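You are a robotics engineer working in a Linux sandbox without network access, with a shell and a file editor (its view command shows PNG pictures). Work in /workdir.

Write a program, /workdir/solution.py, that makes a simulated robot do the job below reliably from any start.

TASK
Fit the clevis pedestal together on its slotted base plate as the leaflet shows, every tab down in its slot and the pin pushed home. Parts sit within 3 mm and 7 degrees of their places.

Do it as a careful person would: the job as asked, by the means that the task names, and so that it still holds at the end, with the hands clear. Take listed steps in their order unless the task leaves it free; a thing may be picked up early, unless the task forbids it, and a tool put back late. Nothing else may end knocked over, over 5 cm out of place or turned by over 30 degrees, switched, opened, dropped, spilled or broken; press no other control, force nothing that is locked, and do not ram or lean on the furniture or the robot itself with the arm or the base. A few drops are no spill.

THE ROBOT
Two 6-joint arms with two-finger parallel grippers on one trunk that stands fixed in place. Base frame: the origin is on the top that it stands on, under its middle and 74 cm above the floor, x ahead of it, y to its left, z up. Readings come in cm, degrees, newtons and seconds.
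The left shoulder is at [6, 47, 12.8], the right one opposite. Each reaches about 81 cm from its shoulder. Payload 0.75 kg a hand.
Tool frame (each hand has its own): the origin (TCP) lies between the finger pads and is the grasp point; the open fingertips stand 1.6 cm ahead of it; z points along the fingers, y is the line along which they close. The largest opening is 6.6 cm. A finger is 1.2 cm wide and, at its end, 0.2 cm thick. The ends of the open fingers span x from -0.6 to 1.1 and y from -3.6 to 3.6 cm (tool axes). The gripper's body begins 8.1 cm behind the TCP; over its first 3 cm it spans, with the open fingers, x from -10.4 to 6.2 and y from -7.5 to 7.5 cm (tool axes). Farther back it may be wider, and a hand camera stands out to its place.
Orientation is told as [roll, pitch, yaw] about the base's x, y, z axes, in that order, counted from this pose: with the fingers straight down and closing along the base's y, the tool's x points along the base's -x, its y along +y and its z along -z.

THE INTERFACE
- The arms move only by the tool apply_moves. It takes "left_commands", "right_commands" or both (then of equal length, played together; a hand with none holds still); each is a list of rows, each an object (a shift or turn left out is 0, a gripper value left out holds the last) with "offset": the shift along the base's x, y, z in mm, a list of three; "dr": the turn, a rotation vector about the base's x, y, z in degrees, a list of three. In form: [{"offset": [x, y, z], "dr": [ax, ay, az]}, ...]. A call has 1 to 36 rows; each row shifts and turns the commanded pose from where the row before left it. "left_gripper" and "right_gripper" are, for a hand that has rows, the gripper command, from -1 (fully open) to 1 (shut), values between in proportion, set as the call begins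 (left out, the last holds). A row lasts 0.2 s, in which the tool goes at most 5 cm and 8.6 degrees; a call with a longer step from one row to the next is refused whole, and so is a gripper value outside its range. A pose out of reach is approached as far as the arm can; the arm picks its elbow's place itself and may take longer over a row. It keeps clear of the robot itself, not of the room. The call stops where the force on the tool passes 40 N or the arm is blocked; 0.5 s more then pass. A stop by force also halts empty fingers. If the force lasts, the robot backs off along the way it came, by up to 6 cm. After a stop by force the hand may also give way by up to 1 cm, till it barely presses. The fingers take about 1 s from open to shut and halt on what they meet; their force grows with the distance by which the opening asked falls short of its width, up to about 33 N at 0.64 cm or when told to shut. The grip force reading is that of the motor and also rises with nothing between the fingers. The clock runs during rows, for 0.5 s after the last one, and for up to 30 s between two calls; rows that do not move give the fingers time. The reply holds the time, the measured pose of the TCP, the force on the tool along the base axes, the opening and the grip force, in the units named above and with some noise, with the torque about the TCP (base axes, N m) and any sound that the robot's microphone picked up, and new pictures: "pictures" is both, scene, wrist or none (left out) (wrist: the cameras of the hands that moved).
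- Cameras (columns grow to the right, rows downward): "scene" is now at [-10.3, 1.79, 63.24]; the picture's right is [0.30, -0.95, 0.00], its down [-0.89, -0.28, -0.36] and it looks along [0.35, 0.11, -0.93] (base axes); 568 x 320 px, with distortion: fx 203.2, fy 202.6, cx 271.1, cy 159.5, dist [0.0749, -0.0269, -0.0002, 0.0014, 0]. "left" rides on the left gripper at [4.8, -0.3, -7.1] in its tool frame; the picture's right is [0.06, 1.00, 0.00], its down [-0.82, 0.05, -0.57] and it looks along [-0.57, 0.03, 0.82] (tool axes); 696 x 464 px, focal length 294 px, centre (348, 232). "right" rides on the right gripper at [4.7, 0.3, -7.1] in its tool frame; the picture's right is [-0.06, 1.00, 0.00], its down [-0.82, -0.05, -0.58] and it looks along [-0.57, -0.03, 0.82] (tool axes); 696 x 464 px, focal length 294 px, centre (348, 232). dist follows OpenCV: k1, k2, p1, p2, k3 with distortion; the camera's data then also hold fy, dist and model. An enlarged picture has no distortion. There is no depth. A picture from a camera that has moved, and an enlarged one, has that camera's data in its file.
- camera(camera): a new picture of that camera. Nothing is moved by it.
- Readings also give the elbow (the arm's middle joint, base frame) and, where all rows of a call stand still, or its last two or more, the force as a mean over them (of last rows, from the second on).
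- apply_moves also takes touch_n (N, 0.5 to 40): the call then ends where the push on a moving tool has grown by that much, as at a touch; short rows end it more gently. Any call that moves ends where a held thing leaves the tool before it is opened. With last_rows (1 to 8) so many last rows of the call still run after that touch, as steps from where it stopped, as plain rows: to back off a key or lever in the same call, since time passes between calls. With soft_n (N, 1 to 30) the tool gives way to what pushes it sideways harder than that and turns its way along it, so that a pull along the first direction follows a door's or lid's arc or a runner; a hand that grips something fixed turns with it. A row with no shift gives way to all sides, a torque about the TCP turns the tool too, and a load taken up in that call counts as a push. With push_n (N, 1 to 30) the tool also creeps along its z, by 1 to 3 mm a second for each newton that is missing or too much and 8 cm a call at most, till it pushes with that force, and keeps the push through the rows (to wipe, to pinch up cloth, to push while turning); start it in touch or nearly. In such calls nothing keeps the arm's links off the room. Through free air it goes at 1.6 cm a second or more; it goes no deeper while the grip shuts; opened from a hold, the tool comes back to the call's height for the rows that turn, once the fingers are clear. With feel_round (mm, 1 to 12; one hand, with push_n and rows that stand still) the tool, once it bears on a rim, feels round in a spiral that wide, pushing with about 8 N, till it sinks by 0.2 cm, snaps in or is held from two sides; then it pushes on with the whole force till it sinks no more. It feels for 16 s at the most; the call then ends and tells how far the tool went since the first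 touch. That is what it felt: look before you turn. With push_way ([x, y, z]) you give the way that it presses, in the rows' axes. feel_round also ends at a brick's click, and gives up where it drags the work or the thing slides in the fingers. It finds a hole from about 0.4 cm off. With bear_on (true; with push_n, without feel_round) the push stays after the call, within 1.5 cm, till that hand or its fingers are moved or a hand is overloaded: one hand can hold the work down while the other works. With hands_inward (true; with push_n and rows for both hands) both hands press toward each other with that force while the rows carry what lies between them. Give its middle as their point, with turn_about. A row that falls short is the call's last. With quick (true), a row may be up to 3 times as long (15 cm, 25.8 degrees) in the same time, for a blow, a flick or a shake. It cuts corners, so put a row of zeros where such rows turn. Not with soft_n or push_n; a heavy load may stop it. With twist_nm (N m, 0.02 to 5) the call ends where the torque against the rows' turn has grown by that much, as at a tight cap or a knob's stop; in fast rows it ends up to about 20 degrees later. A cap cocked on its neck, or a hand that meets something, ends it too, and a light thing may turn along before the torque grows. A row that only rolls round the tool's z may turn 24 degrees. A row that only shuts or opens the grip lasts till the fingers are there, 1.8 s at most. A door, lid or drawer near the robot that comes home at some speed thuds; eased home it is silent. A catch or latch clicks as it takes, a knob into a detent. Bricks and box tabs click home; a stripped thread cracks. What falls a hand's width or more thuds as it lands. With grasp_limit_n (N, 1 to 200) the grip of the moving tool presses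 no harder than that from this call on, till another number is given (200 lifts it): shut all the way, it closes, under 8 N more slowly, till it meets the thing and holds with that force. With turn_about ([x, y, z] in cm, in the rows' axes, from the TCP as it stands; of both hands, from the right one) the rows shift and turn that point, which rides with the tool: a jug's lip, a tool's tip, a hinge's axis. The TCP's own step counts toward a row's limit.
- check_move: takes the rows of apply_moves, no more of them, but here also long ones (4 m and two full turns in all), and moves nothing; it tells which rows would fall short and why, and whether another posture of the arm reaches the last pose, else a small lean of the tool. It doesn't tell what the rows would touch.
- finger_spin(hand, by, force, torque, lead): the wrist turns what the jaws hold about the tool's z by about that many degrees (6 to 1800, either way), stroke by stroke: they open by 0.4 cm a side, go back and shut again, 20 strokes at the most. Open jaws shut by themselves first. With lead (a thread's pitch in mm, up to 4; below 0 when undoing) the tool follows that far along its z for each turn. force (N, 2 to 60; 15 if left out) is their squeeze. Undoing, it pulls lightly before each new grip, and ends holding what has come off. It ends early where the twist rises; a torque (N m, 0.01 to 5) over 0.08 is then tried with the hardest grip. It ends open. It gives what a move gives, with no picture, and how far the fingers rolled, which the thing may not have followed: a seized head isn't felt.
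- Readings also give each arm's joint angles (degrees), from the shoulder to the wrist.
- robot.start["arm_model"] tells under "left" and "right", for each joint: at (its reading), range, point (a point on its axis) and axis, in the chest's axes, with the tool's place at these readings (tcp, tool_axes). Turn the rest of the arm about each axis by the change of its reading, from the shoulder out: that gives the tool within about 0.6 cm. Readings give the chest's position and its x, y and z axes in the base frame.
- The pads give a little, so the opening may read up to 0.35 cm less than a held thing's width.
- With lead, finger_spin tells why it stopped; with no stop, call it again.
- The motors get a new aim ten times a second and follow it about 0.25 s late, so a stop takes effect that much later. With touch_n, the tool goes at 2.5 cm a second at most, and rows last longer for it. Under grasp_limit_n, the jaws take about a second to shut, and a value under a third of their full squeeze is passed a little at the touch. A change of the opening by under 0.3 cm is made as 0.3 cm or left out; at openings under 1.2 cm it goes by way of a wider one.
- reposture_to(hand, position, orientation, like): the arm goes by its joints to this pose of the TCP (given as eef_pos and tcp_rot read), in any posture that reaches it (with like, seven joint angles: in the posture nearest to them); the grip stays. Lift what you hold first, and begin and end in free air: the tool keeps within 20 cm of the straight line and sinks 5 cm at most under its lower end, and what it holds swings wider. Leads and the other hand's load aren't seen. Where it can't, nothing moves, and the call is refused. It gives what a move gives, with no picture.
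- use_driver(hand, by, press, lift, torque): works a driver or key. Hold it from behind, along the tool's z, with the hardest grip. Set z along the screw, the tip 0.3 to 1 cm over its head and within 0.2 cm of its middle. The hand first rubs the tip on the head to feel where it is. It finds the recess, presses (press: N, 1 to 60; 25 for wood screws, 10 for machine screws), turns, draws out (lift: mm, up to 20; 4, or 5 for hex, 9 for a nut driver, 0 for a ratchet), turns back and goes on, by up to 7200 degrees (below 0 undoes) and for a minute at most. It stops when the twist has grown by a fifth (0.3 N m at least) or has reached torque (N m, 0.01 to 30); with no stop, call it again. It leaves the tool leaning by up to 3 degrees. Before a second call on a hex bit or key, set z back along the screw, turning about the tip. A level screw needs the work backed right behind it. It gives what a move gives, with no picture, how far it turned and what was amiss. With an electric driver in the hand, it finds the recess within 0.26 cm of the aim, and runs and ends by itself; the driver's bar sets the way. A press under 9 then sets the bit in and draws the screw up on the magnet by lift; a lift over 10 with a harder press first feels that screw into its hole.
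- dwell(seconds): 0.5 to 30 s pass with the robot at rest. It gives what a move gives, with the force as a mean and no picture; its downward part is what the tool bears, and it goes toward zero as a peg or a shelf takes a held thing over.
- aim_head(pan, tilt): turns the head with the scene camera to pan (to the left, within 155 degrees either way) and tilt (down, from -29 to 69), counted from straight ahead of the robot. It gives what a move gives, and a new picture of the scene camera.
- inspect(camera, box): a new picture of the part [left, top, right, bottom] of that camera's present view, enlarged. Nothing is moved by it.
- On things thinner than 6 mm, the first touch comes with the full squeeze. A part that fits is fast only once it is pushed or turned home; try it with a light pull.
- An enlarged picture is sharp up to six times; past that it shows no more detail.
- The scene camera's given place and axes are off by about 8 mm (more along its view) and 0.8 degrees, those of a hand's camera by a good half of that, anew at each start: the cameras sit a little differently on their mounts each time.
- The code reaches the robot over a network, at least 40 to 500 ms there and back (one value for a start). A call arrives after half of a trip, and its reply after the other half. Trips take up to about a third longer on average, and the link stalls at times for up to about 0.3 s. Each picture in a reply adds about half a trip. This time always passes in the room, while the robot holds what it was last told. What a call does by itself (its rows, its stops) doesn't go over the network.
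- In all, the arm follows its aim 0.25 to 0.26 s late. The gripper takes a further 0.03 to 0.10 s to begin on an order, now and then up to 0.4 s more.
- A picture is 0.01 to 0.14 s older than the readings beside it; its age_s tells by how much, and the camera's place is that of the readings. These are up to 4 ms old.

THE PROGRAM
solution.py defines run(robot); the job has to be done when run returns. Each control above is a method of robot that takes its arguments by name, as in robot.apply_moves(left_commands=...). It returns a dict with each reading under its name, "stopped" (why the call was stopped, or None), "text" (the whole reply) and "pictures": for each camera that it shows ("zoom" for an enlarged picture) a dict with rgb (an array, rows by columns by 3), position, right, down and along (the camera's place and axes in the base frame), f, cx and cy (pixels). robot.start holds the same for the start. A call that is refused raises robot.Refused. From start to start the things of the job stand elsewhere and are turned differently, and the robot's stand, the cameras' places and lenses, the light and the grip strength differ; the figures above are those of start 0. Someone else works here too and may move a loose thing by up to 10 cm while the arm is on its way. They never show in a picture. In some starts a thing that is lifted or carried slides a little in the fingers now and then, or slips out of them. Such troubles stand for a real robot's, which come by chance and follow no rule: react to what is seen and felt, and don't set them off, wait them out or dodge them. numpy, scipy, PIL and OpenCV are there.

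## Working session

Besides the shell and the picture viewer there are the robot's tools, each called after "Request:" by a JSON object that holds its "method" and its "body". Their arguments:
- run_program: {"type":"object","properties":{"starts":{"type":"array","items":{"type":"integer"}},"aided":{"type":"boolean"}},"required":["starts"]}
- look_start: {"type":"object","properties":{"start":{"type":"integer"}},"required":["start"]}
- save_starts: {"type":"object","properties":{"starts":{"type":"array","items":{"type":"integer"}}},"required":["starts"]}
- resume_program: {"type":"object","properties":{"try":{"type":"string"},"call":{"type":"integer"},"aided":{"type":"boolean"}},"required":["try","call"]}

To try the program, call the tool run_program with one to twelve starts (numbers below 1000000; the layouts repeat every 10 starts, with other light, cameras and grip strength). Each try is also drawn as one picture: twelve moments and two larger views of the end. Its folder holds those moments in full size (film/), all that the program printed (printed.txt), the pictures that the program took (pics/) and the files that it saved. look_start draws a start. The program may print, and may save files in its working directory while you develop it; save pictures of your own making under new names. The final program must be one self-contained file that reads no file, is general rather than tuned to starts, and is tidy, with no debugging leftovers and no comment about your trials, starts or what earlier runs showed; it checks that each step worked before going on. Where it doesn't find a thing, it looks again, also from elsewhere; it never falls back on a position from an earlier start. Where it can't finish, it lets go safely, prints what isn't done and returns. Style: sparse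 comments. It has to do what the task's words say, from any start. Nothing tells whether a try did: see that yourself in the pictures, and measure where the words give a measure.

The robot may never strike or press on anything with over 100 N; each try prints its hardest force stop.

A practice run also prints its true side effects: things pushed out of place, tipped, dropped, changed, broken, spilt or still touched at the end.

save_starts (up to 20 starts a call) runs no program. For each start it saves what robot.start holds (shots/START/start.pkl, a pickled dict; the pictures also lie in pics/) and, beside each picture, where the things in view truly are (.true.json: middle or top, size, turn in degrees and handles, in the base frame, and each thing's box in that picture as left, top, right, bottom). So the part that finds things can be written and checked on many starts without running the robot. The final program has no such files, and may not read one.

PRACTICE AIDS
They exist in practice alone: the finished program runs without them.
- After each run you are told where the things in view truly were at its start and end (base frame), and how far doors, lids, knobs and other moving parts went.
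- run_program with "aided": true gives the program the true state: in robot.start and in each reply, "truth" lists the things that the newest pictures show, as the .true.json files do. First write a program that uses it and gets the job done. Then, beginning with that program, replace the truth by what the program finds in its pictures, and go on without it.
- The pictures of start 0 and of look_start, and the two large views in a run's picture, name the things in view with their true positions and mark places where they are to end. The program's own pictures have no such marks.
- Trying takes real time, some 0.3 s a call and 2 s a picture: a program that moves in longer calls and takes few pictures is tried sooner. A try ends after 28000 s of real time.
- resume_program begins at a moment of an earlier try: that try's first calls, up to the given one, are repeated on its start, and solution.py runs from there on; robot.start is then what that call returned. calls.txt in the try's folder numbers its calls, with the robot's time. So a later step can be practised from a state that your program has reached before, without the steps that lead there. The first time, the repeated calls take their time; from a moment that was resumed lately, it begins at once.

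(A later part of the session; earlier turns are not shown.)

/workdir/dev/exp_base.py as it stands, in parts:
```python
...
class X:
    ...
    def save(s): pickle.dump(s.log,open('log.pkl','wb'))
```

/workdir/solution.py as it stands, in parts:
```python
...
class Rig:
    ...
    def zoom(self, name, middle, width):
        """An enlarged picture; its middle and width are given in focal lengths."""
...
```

Request:
{"method": "run_program", "body": {"starts": [130,131,132,133,134,135,136,137,138,139]}}

```text
start 130: the program ran to its end; ended at 1507 s after 1157 calls; force stops 0; side effects: none; picture: runs/043_start130/film.png
truly, at the start (base frame, cm): slotted base plate middle [18.2, -0.8, 0.3], turned 61.0 degrees; long web middle [14.0, -18.0, 3.7], turned -180.0 degrees; end gusset middle [6.0, 17.7, 3.1], turned 180.0 degrees; clevis lug middle [6.0, 26.8, 3.2], turned -180.0 degrees; long web middle [14.0, -22.5, 3.7], turned -180.0 degrees; end gusset middle [6.0, 22.2, 3.1], turned 180.0 degrees; clevis lug middle [6.0, 31.3, 3.2], turned -180.0 degrees; cross web middle [14.0, -27.0, 3.4], turned -180.0 degrees; cross web middle [14.0, -31.5, 3.4], turned -180.0 degrees; cross web middle [14.0, -36.0, 3.4], turned -180.0 degrees; threaded boss middle [31.6, 7.6, 1.0], turned 75.0 degrees; threaded boss middle [24.7, 23.0, 1.0], turned 62.0 degrees; threaded boss middle [31.2, 27.1, 1.0], turned 91.0 degrees; threaded boss middle [21.1, 41.0, 1.0], turned 56.0 degrees; top plate middle [15.0, 21.5, 2.1], turned 90.0 degrees; clevis pin middle [15.0, 34.0, 2.2], turned 90.0 degrees
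truly, at the end (base frame, cm): slotted base plate middle [18.2, -0.8, 0.3], turned 61.0 degrees; long web middle [19.7, -1.6, 3.1], turned -119.0 degrees; end gusset middle [21.5, 5.2, 2.5], turned 61.0 degrees; clevis lug middle [18.8, 0.4, 8.2], turned -29.0 degrees; long web middle [16.6, 0.1, 3.1], turned -119.0 degrees; end gusset middle [14.9, -6.7, 2.5], turned -119.0 degrees; clevis lug middle [17.5, -1.9, 8.2], turned -29.0 degrees; cross web middle [16.0, -4.7, 2.8], turned -29.0 degrees; cross web middle [18.2, -0.7, 2.8], turned -29.0 degrees; cross web middle [20.3, 3.2, 2.8], turned -29.0 degrees; threaded boss middle [17.7, 8.3, 1.1], turned 63.0 degrees; threaded boss middle [26.1, 3.7, 1.1], turned 108.0 degrees; threaded boss middle [10.2, -5.2, 1.1], turned -39.0 degrees; threaded boss middle [18.6, -9.9, 1.1], turned -3.0 degrees; top plate middle [18.2, -0.8, 5.9], turned 61.0 degrees; clevis pin middle [18.4, -0.3, 8.7], turned 61.0 degrees
Setback: stopped in row 15 (right hand): the held thing left the tool; the commanded pose is now the measured one
Setback: stopped in row 1 (right hand): the held thing left the tool; the commanded pose is now the measured one
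The pedestal is fitted together.

start 131: the program ran to its end; ended at 1239 s after 1011 calls; force stops 0; side effects: none; picture: runs/043_start131/film.png
truly, at the start (base frame, cm): slotted base plate middle [13.9, -2.4, 0.3], turned 82.0 degrees; long web middle [14.0, -18.0, 3.7], turned -180.0 degrees; end gusset middle [6.0, 17.7, 3.1], turned 180.0 degrees; clevis lug middle [6.0, 26.8, 3.2], turned -180.0 degrees; long web middle [14.0, -22.5, 3.7], turned -180.0 degrees; end gusset middle [6.0, 22.2, 3.1], turned 180.0 degrees; clevis lug middle [6.0, 31.3, 3.2], turned -180.0 degrees; cross web middle [14.0, -27.0, 3.4], turned -180.0 degrees; cross web middle [14.0, -31.5, 3.4], turned -180.0 degrees; cross web middle [14.0, -36.0, 3.4], turned -180.0 degrees; threaded boss middle [31.3, 18.1, 1.0], turned 98.0 degrees; threaded boss middle [22.6, 19.0, 1.0], turned 89.0 degrees; threaded boss middle [26.2, 26.4, 1.0], turned 114.0 degrees; threaded boss middle [20.1, 39.8, 1.0], turned 91.0 degrees; top plate middle [15.0, 21.5, 2.1], turned 90.0 degrees; clevis pin middle [15.0, 34.0, 2.2], turned 90.0 degrees
truly, at the end (base frame, cm): slotted base plate middle [13.9, -2.4, 0.3], turned 82.0 degrees; long web middle [12.1, -2.1, 3.1], turned -98.0 degrees; end gusset middle [14.8, 4.3, 2.5], turned 82.0 degrees; clevis lug middle [14.0, -1.0, 8.2], turned -8.0 degrees; long web middle [15.6, -2.6, 3.1], turned -98.0 degrees; end gusset middle [12.9, -9.1, 2.5], turned -98.0 degrees; clevis lug middle [13.7, -3.6, 8.2], turned -8.0 degrees; cross web middle [13.2, -6.8, 2.8], turned 172.0 degrees; cross web middle [13.9, -2.4, 2.8], turned 172.0 degrees; cross web middle [14.5, 2.1, 2.8], turned 172.0 degrees; threaded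 boss middle [10.2, 6.0, 1.1], turned 62.0 degrees; threaded boss middle [19.7, 4.6, 1.1], turned 21.0 degrees; threaded boss middle [17.6, -10.8, 1.1], turned 108.0 degrees; threaded boss middle [8.0, -9.5, 1.1], turned 139.0 degrees; top plate middle [13.9, -2.4, 5.9], turned 82.0 degrees; clevis pin middle [13.9, -1.9, 8.7], turned 82.0 degrees
The pedestal is fitted together.

start 132: the program ran to its end; ended at 1340 s after 954 calls; force stops 0; side effects: none; picture: runs/043_start132/film.png
truly, at the start (base frame, cm): slotted base plate middle [14.3, -4.5, 0.3], turned 88.0 degrees; long web middle [14.0, -18.0, 3.7], turned -180.0 degrees; end gusset middle [6.0, 17.7, 3.1], turned 180.0 degrees; clevis lug middle [6.0, 26.8, 3.2], turned -180.0 degrees; long web middle [14.0, -22.5, 3.7], turned -180.0 degrees; end gusset middle [6.0, 22.2, 3.1], turned 180.0 degrees; clevis lug middle [6.0, 31.3, 3.2], turned -180.0 degrees; cross web middle [14.0, -27.0, 3.4], turned -180.0 degrees; cross web middle [14.0, -31.5, 3.4], turned -180.0 degrees; cross web middle [14.0, -36.0, 3.4], turned -180.0 degrees; threaded boss middle [19.2, 8.7, 1.0], turned 89.0 degrees; threaded boss middle [26.5, 10.7, 1.0], turned 106.0 degrees; threaded boss middle [31.9, 19.2, 1.0], turned 102.0 degrees; threaded boss middle [25.5, 25.7, 1.0], turned 127.0 degrees; top plate middle [13.2, 22.1, 2.1], turned 89.0 degrees; clevis pin middle [15.0, 34.0, 2.2], turned 90.0 degrees
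truly, at the end (base frame, cm): slotted base plate middle [14.3, -4.5, 0.3], turned 88.0 degrees; long web middle [12.4, -4.5, 3.1], turned -92.0 degrees; end gusset middle [14.5, 2.2, 2.5], turned 88.0 degrees; clevis lug middle [14.3, -3.2, 8.2], turned 178.0 degrees; long web middle [16.0, -4.6, 3.1], turned -92.0 degrees; end gusset middle [14.0, -11.3, 2.5], turned -92.0 degrees; clevis lug middle [14.2, -5.8, 8.2], turned -2.0 degrees; cross web middle [14.1, -9.0, 2.8], turned 178.0 degrees; cross web middle [14.4, 0.0, 2.8], turned 178.0 degrees; cross web middle [14.2, -4.5, 2.8], turned 178.0 degrees; threaded boss middle [19.4, 3.0, 1.1], turned 42.0 degrees; threaded boss middle [9.8, 3.5, 1.1], turned 119.0 degrees; threaded boss middle [9.2, -12.2, 1.1], turned 23.0 degrees; threaded boss middle [18.7, -12.5, 1.1], turned 106.0 degrees; top plate middle [14.3, -4.5, 5.9], turned 88.0 degrees; clevis pin middle [14.3, -4.0, 8.7], turned 88.0 degrees
Setback: stopped in row 12 (right hand): the held thing left the tool; the commanded pose is now the measured one
Setback: stopped in row 16 (left hand): the held thing left the tool; the commanded pose is now the measured one
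The pedestal is fitted together.

start 133: the program ran to its end; ended at 1098 s after 693 calls; force stops 0; side effects: none; picture: runs/043_start133/film.png
truly, at the start (base frame, cm): slotted base plate middle [14.4, 0.1, 0.3], turned 82.0 degrees; long web middle [14.0, -18.0, 3.7], turned -180.0 degrees; end gusset middle [6.0, 17.7, 3.1], turned 180.0 degrees; clevis lug middle [6.0, 26.8, 3.2], turned -180.0 degrees; long web middle [14.0, -22.5, 3.7], turned -180.0 degrees; end gusset middle [6.0, 22.2, 3.1], turned 180.0 degrees; clevis lug middle [6.0, 31.3, 3.2], turned -180.0 degrees; cross web middle [14.0, -27.0, 3.4], turned -180.0 degrees; cross web middle [14.0, -31.5, 3.4], turned -180.0 degrees; cross web middle [14.0, -36.0, 3.4], turned -180.0 degrees; threaded boss middle [24.8, 14.4, 1.0], turned 91.0 degrees; threaded boss middle [28.2, 21.5, 1.0], turned 101.0 degrees; threaded boss middle [28.6, 26.0, 1.0], turned 109.0 degrees; threaded boss middle [31.3, 31.8, 1.0], turned 77.0 degrees; top plate middle [14.6, 21.9, 2.1], turned 92.0 degrees; clevis pin middle [15.0, 34.0, 2.2], turned 90.0 degrees
truly, at the end (base frame, cm): slotted base plate middle [14.4, 0.1, 0.3], turned 82.0 degrees; long web middle [12.7, 0.3, 3.1], turned -98.0 degrees; end gusset middle [15.4, 6.8, 2.5], turned 82.0 degrees; clevis lug middle [14.6, 1.3, 8.2], turned -8.0 degrees; long web middle [16.2, -0.2, 3.1], turned -98.0 degrees; end gusset middle [13.5, -6.7, 2.5], turned -97.0 degrees; clevis lug middle [14.3, -1.2, 8.2], turned -8.0 degrees; cross web middle [13.8, -4.4, 2.8], turned 172.0 degrees; cross web middle [14.5, 0.1, 2.8], turned 172.0 degrees; cross web middle [15.1, 4.5, 2.8], turned 172.0 degrees; threaded boss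 middle [10.8, 8.5, 1.1], turned 84.0 degrees; threaded boss middle [20.3, 7.1, 1.1], turned 30.0 degrees; threaded boss middle [18.1, -8.3, 1.1], turned 80.0 degrees; threaded boss middle [8.6, -7.0, 1.1], turned -49.0 degrees; top plate middle [14.5, 0.0, 5.9], turned 82.0 degrees; clevis pin middle [14.5, 0.5, 8.7], turned 82.0 degrees
Setback: the threaded boss is not where it was
The pedestal is fitted together.

start 134: the program ran to its end; ended at 1066 s after 646 calls; force stops 0; side effects: none; picture: runs/043_start134/film.png
truly, at the start (base frame, cm): slotted base plate middle [18.1, -0.6, 0.3], turned 84.0 degrees; long web middle [14.0, -18.0, 3.7], turned -180.0 degrees; end gusset middle [6.0, 17.7, 3.1], turned 180.0 degrees; clevis lug middle [6.0, 26.8, 3.2], turned -180.0 degrees; long web middle [14.0, -22.5, 3.7], turned -180.0 degrees; end gusset middle [6.0, 22.2, 3.1], turned 180.0 degrees; clevis lug middle [6.0, 31.3, 3.2], turned -180.0 degrees; cross web middle [14.0, -27.0, 3.4], turned -180.0 degrees; cross web middle [14.0, -31.5, 3.4], turned -180.0 degrees; cross web middle [14.0, -36.0, 3.4], turned -180.0 degrees; threaded boss middle [29.7, 12.1, 1.0], turned 87.0 degrees; threaded boss middle [30.8, 22.3, 1.0], turned 58.0 degrees; threaded boss middle [24.1, 21.7, 1.0], turned 127.0 degrees; threaded boss middle [25.2, 29.2, 1.0], turned 76.0 degrees; top plate middle [15.0, 21.5, 2.1], turned 90.0 degrees; clevis pin middle [15.0, 34.0, 2.2], turned 90.0 degrees
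truly, at the end (base frame, cm): slotted base plate middle [18.1, -0.6, 0.3], turned 84.0 degrees; long web middle [16.3, -0.5, 3.1], turned -96.0 degrees; end gusset middle [18.9, 6.1, 2.5], turned 83.0 degrees; clevis lug middle [18.2, 0.6, 8.2], turned -6.0 degrees; long web middle [19.9, -0.9, 3.1], turned -96.0 degrees; end gusset middle [17.4, -7.4, 2.5], turned -96.0 degrees; clevis lug middle [18.0, -2.0, 8.2], turned -6.0 degrees; cross web middle [17.6, -5.1, 2.8], turned 174.0 degrees; cross web middle [18.1, -0.6, 2.8], turned 173.0 degrees; cross web middle [18.6, 3.8, 2.8], turned 174.0 degrees; threaded boss middle [14.2, 7.6, 1.1], turned 72.0 degrees; threaded boss middle [12.5, -7.9, 1.1], turned -14.0 degrees; threaded boss middle [23.7, 6.6, 1.1], turned 54.0 degrees; threaded boss middle [22.0, -9.0, 1.1], turned 72.0 degrees; top plate middle [18.1, -0.7, 5.9], turned 84.0 degrees; clevis pin middle [18.2, -0.2, 8.7], turned 84.0 degrees
The pedestal is fitted together.

start 135: the program ran to its end; ended at 944 s after 606 calls; force stops 0; side effects: none; picture: runs/043_start135/film.png
truly, at the start (base frame, cm): slotted base plate middle [15.5, 1.6, 0.3], turned 82.0 degrees; long web middle [14.0, -18.0, 3.7], turned -180.0 degrees; end gusset middle [6.0, 17.7, 3.1], turned 180.0 degrees; clevis lug middle [6.0, 26.8, 3.2], turned -180.0 degrees; long web middle [14.0, -22.5, 3.7], turned -180.0 degrees; end gusset middle [6.0, 22.2, 3.1], turned 180.0 degrees; clevis lug middle [6.0, 31.3, 3.2], turned -180.0 degrees; cross web middle [14.0, -27.0, 3.4], turned -180.0 degrees; cross web middle [14.0, -31.5, 3.4], turned -180.0 degrees; cross web middle [14.0, -36.0, 3.4], turned -180.0 degrees; threaded boss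 middle [27.3, 9.1, 1.0], turned 116.0 degrees; threaded boss middle [23.1, 24.0, 1.0], turned 65.0 degrees; threaded boss middle [29.7, 22.9, 1.0], turned 54.0 degrees; threaded boss middle [22.9, 30.9, 1.0], turned 98.0 degrees; top plate middle [13.2, 22.0, 2.1], turned 90.0 degrees; clevis pin middle [15.0, 34.0, 2.2], turned 90.0 degrees
truly, at the end (base frame, cm): slotted base plate middle [15.5, 1.6, 0.3], turned 82.0 degrees; long web middle [13.7, 1.8, 3.1], turned -98.0 degrees; end gusset middle [16.4, 8.3, 2.5], turned 82.0 degrees; clevis lug middle [15.6, 2.9, 8.2], turned -7.0 degrees; long web middle [17.3, 1.4, 3.1], turned -98.0 degrees; end gusset middle [14.6, -5.1, 2.5], turned -98.0 degrees; clevis lug middle [15.3, 0.4, 8.2], turned -8.0 degrees; cross web middle [14.9, -2.8, 2.8], turned 173.0 degrees; cross web middle [15.5, 1.6, 2.8], turned 172.0 degrees; cross web middle [16.1, 6.1, 2.8], turned -8.0 degrees; threaded boss middle [11.7, 10.0, 1.1], turned 108.0 degrees; threaded boss middle [21.3, 8.7, 1.1], turned -7.0 degrees; threaded boss middle [19.2, -6.7, 1.1], turned 47.0 degrees; threaded boss middle [9.7, -5.5, 1.1], turned 3.0 degrees; top plate middle [15.5, 1.6, 5.9], turned 82.0 degrees; clevis pin middle [15.5, 2.2, 8.7], turned 83.0 degrees
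The pedestal is fitted together.

start 136: the program ran to its end; ended at 1276 s after 959 calls; force stops 0; side effects: none; picture: runs/043_start136/film.png
truly, at the start (base frame, cm): slotted base plate middle [16.2, -2.0, 0.3], turned 96.0 degrees; long web middle [19.0, -18.0, 3.7], turned -180.0 degrees; end gusset middle [11.0, 17.7, 3.1], turned 180.0 degrees; clevis lug middle [11.0, 26.8, 3.2], turned -180.0 degrees; long web middle [19.0, -22.5, 3.7], turned -180.0 degrees; end gusset middle [11.0, 22.2, 3.1], turned 180.0 degrees; clevis lug middle [11.0, 31.3, 3.2], turned -180.0 degrees; cross web middle [19.0, -27.0, 3.4], turned -180.0 degrees; cross web middle [19.0, -31.5, 3.4], turned -180.0 degrees; cross web middle [19.0, -36.0, 3.4], turned -180.0 degrees; threaded boss middle [29.0, 12.3, 1.0], turned 107.0 degrees; threaded boss middle [29.8, 18.7, 1.0], turned 68.0 degrees; threaded boss middle [28.1, 26.9, 1.0], turned 76.0 degrees; threaded boss middle [25.1, 41.1, 1.0], turned 122.0 degrees; top plate middle [20.0, 21.5, 2.1], turned 90.0 degrees; clevis pin middle [20.0, 34.0, 2.2], turned 90.0 degrees
truly, at the end (base frame, cm): slotted base plate middle [16.2, -2.0, 0.3], turned 96.0 degrees; long web middle [14.4, -2.2, 3.1], turned -83.0 degrees; end gusset middle [15.4, 4.7, 2.5], turned 97.0 degrees; clevis lug middle [16.1, -0.8, 8.2], turned -173.0 degrees; long web middle [18.0, -1.8, 3.1], turned -83.0 degrees; end gusset middle [17.0, -8.8, 2.5], turned -83.0 degrees; clevis lug middle [16.4, -3.3, 8.2], turned -173.0 degrees; cross web middle [16.8, -6.5, 2.8], turned -174.0 degrees; cross web middle [16.2, -2.0, 2.8], turned -174.0 degrees; cross web middle [15.7, 2.4, 2.8], turned -174.0 degrees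; threaded boss middle [20.1, 6.2, 1.1], turned 22.0 degrees; threaded boss middle [10.5, 5.2, 1.1], turned 86.0 degrees; threaded boss middle [12.3, -10.4, 1.1], turned 20.0 degrees; threaded boss middle [21.9, -9.2, 1.1], turned 109.0 degrees; top plate middle [16.2, -2.1, 5.9], turned 97.0 degrees; clevis pin middle [16.2, -1.5, 8.7], turned 97.0 degrees
Setback: stopped in row 19 (left hand): the held thing left the tool; the commanded pose is now the measured one
The pedestal is fitted together.

start 137: the program ran to its end; ended at 1057 s after 625 calls; force stops 0; side effects: none; picture: runs/043_start137/film.png
truly, at the start (base frame, cm): slotted base plate middle [16.5, -0.9, 0.3], turned 75.0 degrees; long web middle [14.0, -18.0, 3.7], turned -180.0 degrees; end gusset middle [6.0, 17.7, 3.1], turned 180.0 degrees; clevis lug middle [6.0, 26.8, 3.2], turned -180.0 degrees; long web middle [14.0, -22.5, 3.7], turned -180.0 degrees; end gusset middle [6.0, 22.2, 3.1], turned 180.0 degrees; clevis lug middle [6.0, 31.3, 3.2], turned -180.0 degrees; cross web middle [14.0, -27.0, 3.4], turned -180.0 degrees; cross web middle [14.0, -31.5, 3.4], turned -180.0 degrees; cross web middle [14.0, -36.0, 3.4], turned -180.0 degrees; threaded boss middle [30.4, 12.4, 1.0], turned 82.0 degrees; threaded boss middle [31.4, 17.4, 1.0], turned 102.0 degrees; threaded boss middle [31.3, 23.4, 1.0], turned 67.0 degrees; threaded boss middle [23.5, 26.4, 1.0], turned 73.0 degrees; top plate middle [14.8, 21.9, 2.1], turned 90.0 degrees; clevis pin middle [15.0, 34.0, 2.2], turned 90.0 degrees
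truly, at the end (base frame, cm): slotted base plate middle [16.5, -0.9, 0.3], turned 75.0 degrees; long web middle [18.3, -1.3, 3.1], turned -105.0 degrees; end gusset middle [18.4, 5.6, 2.5], turned 75.0 degrees; clevis lug middle [16.9, 0.4, 8.2], turned -15.0 degrees; long web middle [14.8, -0.4, 3.1], turned -105.0 degrees; end gusset middle [14.7, -7.5, 2.5], turned -105.0 degrees; clevis lug middle [16.2, -2.1, 8.2], turned -15.0 degrees; cross web middle [15.4, -5.2, 2.8], turned -15.0 degrees; cross web middle [16.6, -0.9, 2.8], turned -15.0 degrees; cross web middle [17.7, 3.4, 2.8], turned -15.0 degrees; threaded boss middle [14.0, 7.9, 1.1], turned 61.0 degrees; threaded boss middle [23.3, 5.3, 1.1], turned 12.0 degrees; threaded boss middle [19.1, -9.7, 1.1], turned 29.0 degrees; threaded boss middle [9.8, -7.2, 1.1], turned -32.0 degrees; top plate middle [16.5, -0.9, 5.9], turned 75.0 degrees; clevis pin middle [16.7, -0.4, 8.7], turned 75.0 degrees
The pedestal is fitted together.

start 138: the program ran to its end; ended at 1197 s after 777 calls; force stops 0; side effects: none; picture: runs/043_start138/film.png
truly, at the start (base frame, cm): slotted base plate middle [17.3, -2.3, 0.3], turned 90.0 degrees; long web middle [14.0, -18.0, 3.7], turned -180.0 degrees; end gusset middle [6.0, 17.7, 3.1], turned 180.0 degrees; clevis lug middle [6.0, 26.8, 3.2], turned -180.0 degrees; long web middle [14.0, -22.5, 3.7], turned -180.0 degrees; end gusset middle [6.0, 22.2, 3.1], turned 180.0 degrees; clevis lug middle [6.0, 31.3, 3.2], turned -180.0 degrees; cross web middle [14.0, -27.0, 3.4], turned -180.0 degrees; cross web middle [14.0, -31.5, 3.4], turned -180.0 degrees; cross web middle [14.0, -36.0, 3.4], turned -180.0 degrees; threaded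 boss middle [27.9, 9.4, 1.0], turned 68.0 degrees; threaded boss middle [30.4, 19.2, 1.0], turned 70.0 degrees; threaded boss middle [25.0, 23.6, 1.0], turned 84.0 degrees; threaded boss middle [25.5, 35.1, 1.0], turned 118.0 degrees; top plate middle [13.6, 21.7, 2.1], turned 84.0 degrees; clevis pin middle [15.0, 34.0, 2.2], turned 90.0 degrees
truly, at the end (base frame, cm): slotted base plate middle [17.3, -2.3, 0.3], turned 90.0 degrees; long web middle [15.5, -2.3, 3.1], turned -90.0 degrees; end gusset middle [17.4, 4.5, 2.5], turned 90.0 degrees; clevis lug middle [17.4, -1.0, 8.2], turned 0.0 degrees; long web middle [19.1, -2.3, 3.1], turned -90.0 degrees; end gusset middle [17.2, -9.1, 2.5], turned -91.0 degrees; clevis lug middle [17.3, -3.6, 8.2], turned 0.0 degrees; cross web middle [17.3, -6.8, 2.8], turned 180.0 degrees; cross web middle [17.3, -2.3, 2.8], turned 180.0 degrees; cross web middle [17.3, 2.2, 2.8], turned 180.0 degrees; threaded boss middle [12.5, 5.5, 1.1], turned 70.0 degrees; threaded boss middle [22.2, 5.4, 1.1], turned 5.0 degrees; threaded boss middle [12.4, -10.1, 1.1], turned 22.0 degrees; threaded boss middle [22.0, -10.2, 1.1], turned 111.0 degrees; top plate middle [17.3, -2.3, 5.9], turned 90.0 degrees; clevis pin middle [17.4, -1.8, 8.7], turned 90.0 degrees
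Setback: the threaded boss is not where it was
Setback: stopped in row 13 (left hand): the held thing left the tool; the commanded pose is now the measured one
The pedestal is fitted together.

start 139: the program ran to its end; ended at 1252 s after 661 calls; force stops 0; side effects: none; picture: runs/043_start139/film.png
truly, at the start (base frame, cm): slotted base plate middle [17.5, -1.3, 0.3], turned 76.0 degrees; long web middle [19.0, -18.0, 3.7], turned -180.0 degrees; end gusset middle [11.0, 17.7, 3.1], turned 180.0 degrees; clevis lug middle [11.0, 26.8, 3.2], turned -180.0 degrees; long web middle [19.0, -22.5, 3.7], turned -180.0 degrees; end gusset middle [11.0, 22.2, 3.1], turned 180.0 degrees; clevis lug middle [11.0, 31.3, 3.2], turned -180.0 degrees; cross web middle [19.0, -27.0, 3.4], turned -180.0 degrees; cross web middle [19.0, -31.5, 3.4], turned -180.0 degrees; cross web middle [19.0, -36.0, 3.4], turned -180.0 degrees; threaded boss middle [30.0, 17.4, 1.0], turned 71.0 degrees; threaded boss middle [34.5, 18.1, 1.0], turned 130.0 degrees; threaded boss middle [27.4, 26.9, 1.0], turned 85.0 degrees; threaded boss middle [28.8, 40.4, 1.0], turned 53.0 degrees; top plate middle [20.0, 21.5, 2.1], turned 90.0 degrees; clevis pin middle [20.0, 34.0, 2.2], turned 90.0 degrees
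truly, at the end (base frame, cm): slotted base plate middle [17.5, -1.3, 0.3], turned 76.0 degrees; long web middle [15.7, -0.8, 3.1], turned -105.0 degrees; end gusset middle [19.2, 5.3, 2.5], turned 75.0 degrees; clevis lug middle [17.8, 0.0, 8.2], turned 166.0 degrees; long web middle [19.2, -1.7, 3.1], turned -104.0 degrees; end gusset middle [15.8, -7.9, 2.5], turned -104.0 degrees; clevis lug middle [17.2, -2.5, 8.2], turned 166.0 degrees; cross web middle [16.3, -5.6, 2.8], turned 166.0 degrees; cross web middle [17.5, -1.3, 2.8], turned 165.0 degrees; cross web middle [18.6, 3.1, 2.8], turned 166.0 degrees; threaded boss middle [24.1, 5.1, 1.1], turned -9.0 degrees; threaded boss middle [14.7, 7.5, 1.1], turned 105.0 degrees; threaded boss middle [10.9, -7.7, 1.1], turned 21.0 degrees; threaded boss middle [20.2, -10.0, 1.1], turned 1.0 degrees; top plate middle [17.5, -1.3, 5.9], turned 76.0 degrees; clevis pin middle [17.6, -0.8, 8.7], turned 76.0 degrees
The pedestal is fitted together.
```

```bash
cd /workdir; cmp solution.py runs/043_start130/solution.py && echo "same file as tried"; mv final_038.py /tmp/; python - <<'E'
from PIL import Image
import glob
W=Image.new('RGB',(480*4,320*3))
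for i,s in enumerate(range(130,140)):
    x=max(glob.glob(f'runs/043_start{s}/pics/*zoom.png'),key=lambda f:int(f.split('/')[-1].split('_')[0]))
    W.paste(Image.open(x).rotate(180).resize((480,320)),(480*(i%4),320*(i//4)))
W.save('/tmp/m.jpg')
E
```

```text
same file as tried
```

View /tmp/m.jpg

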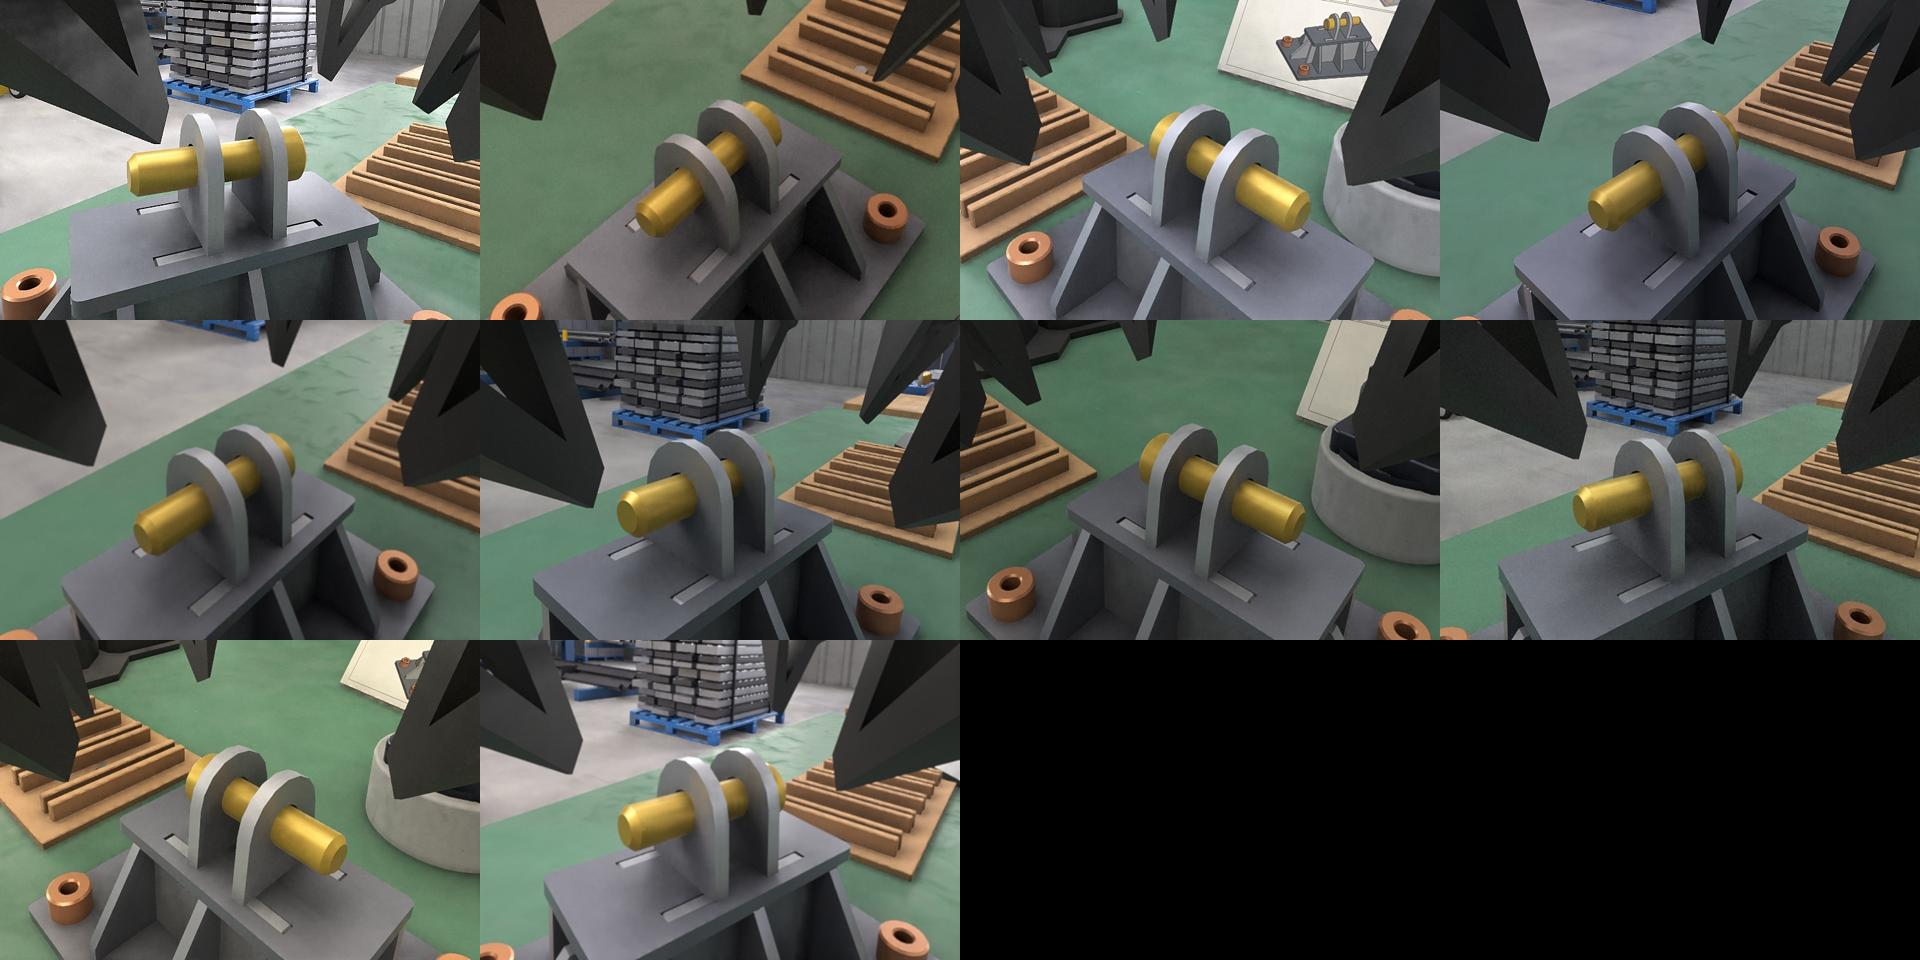

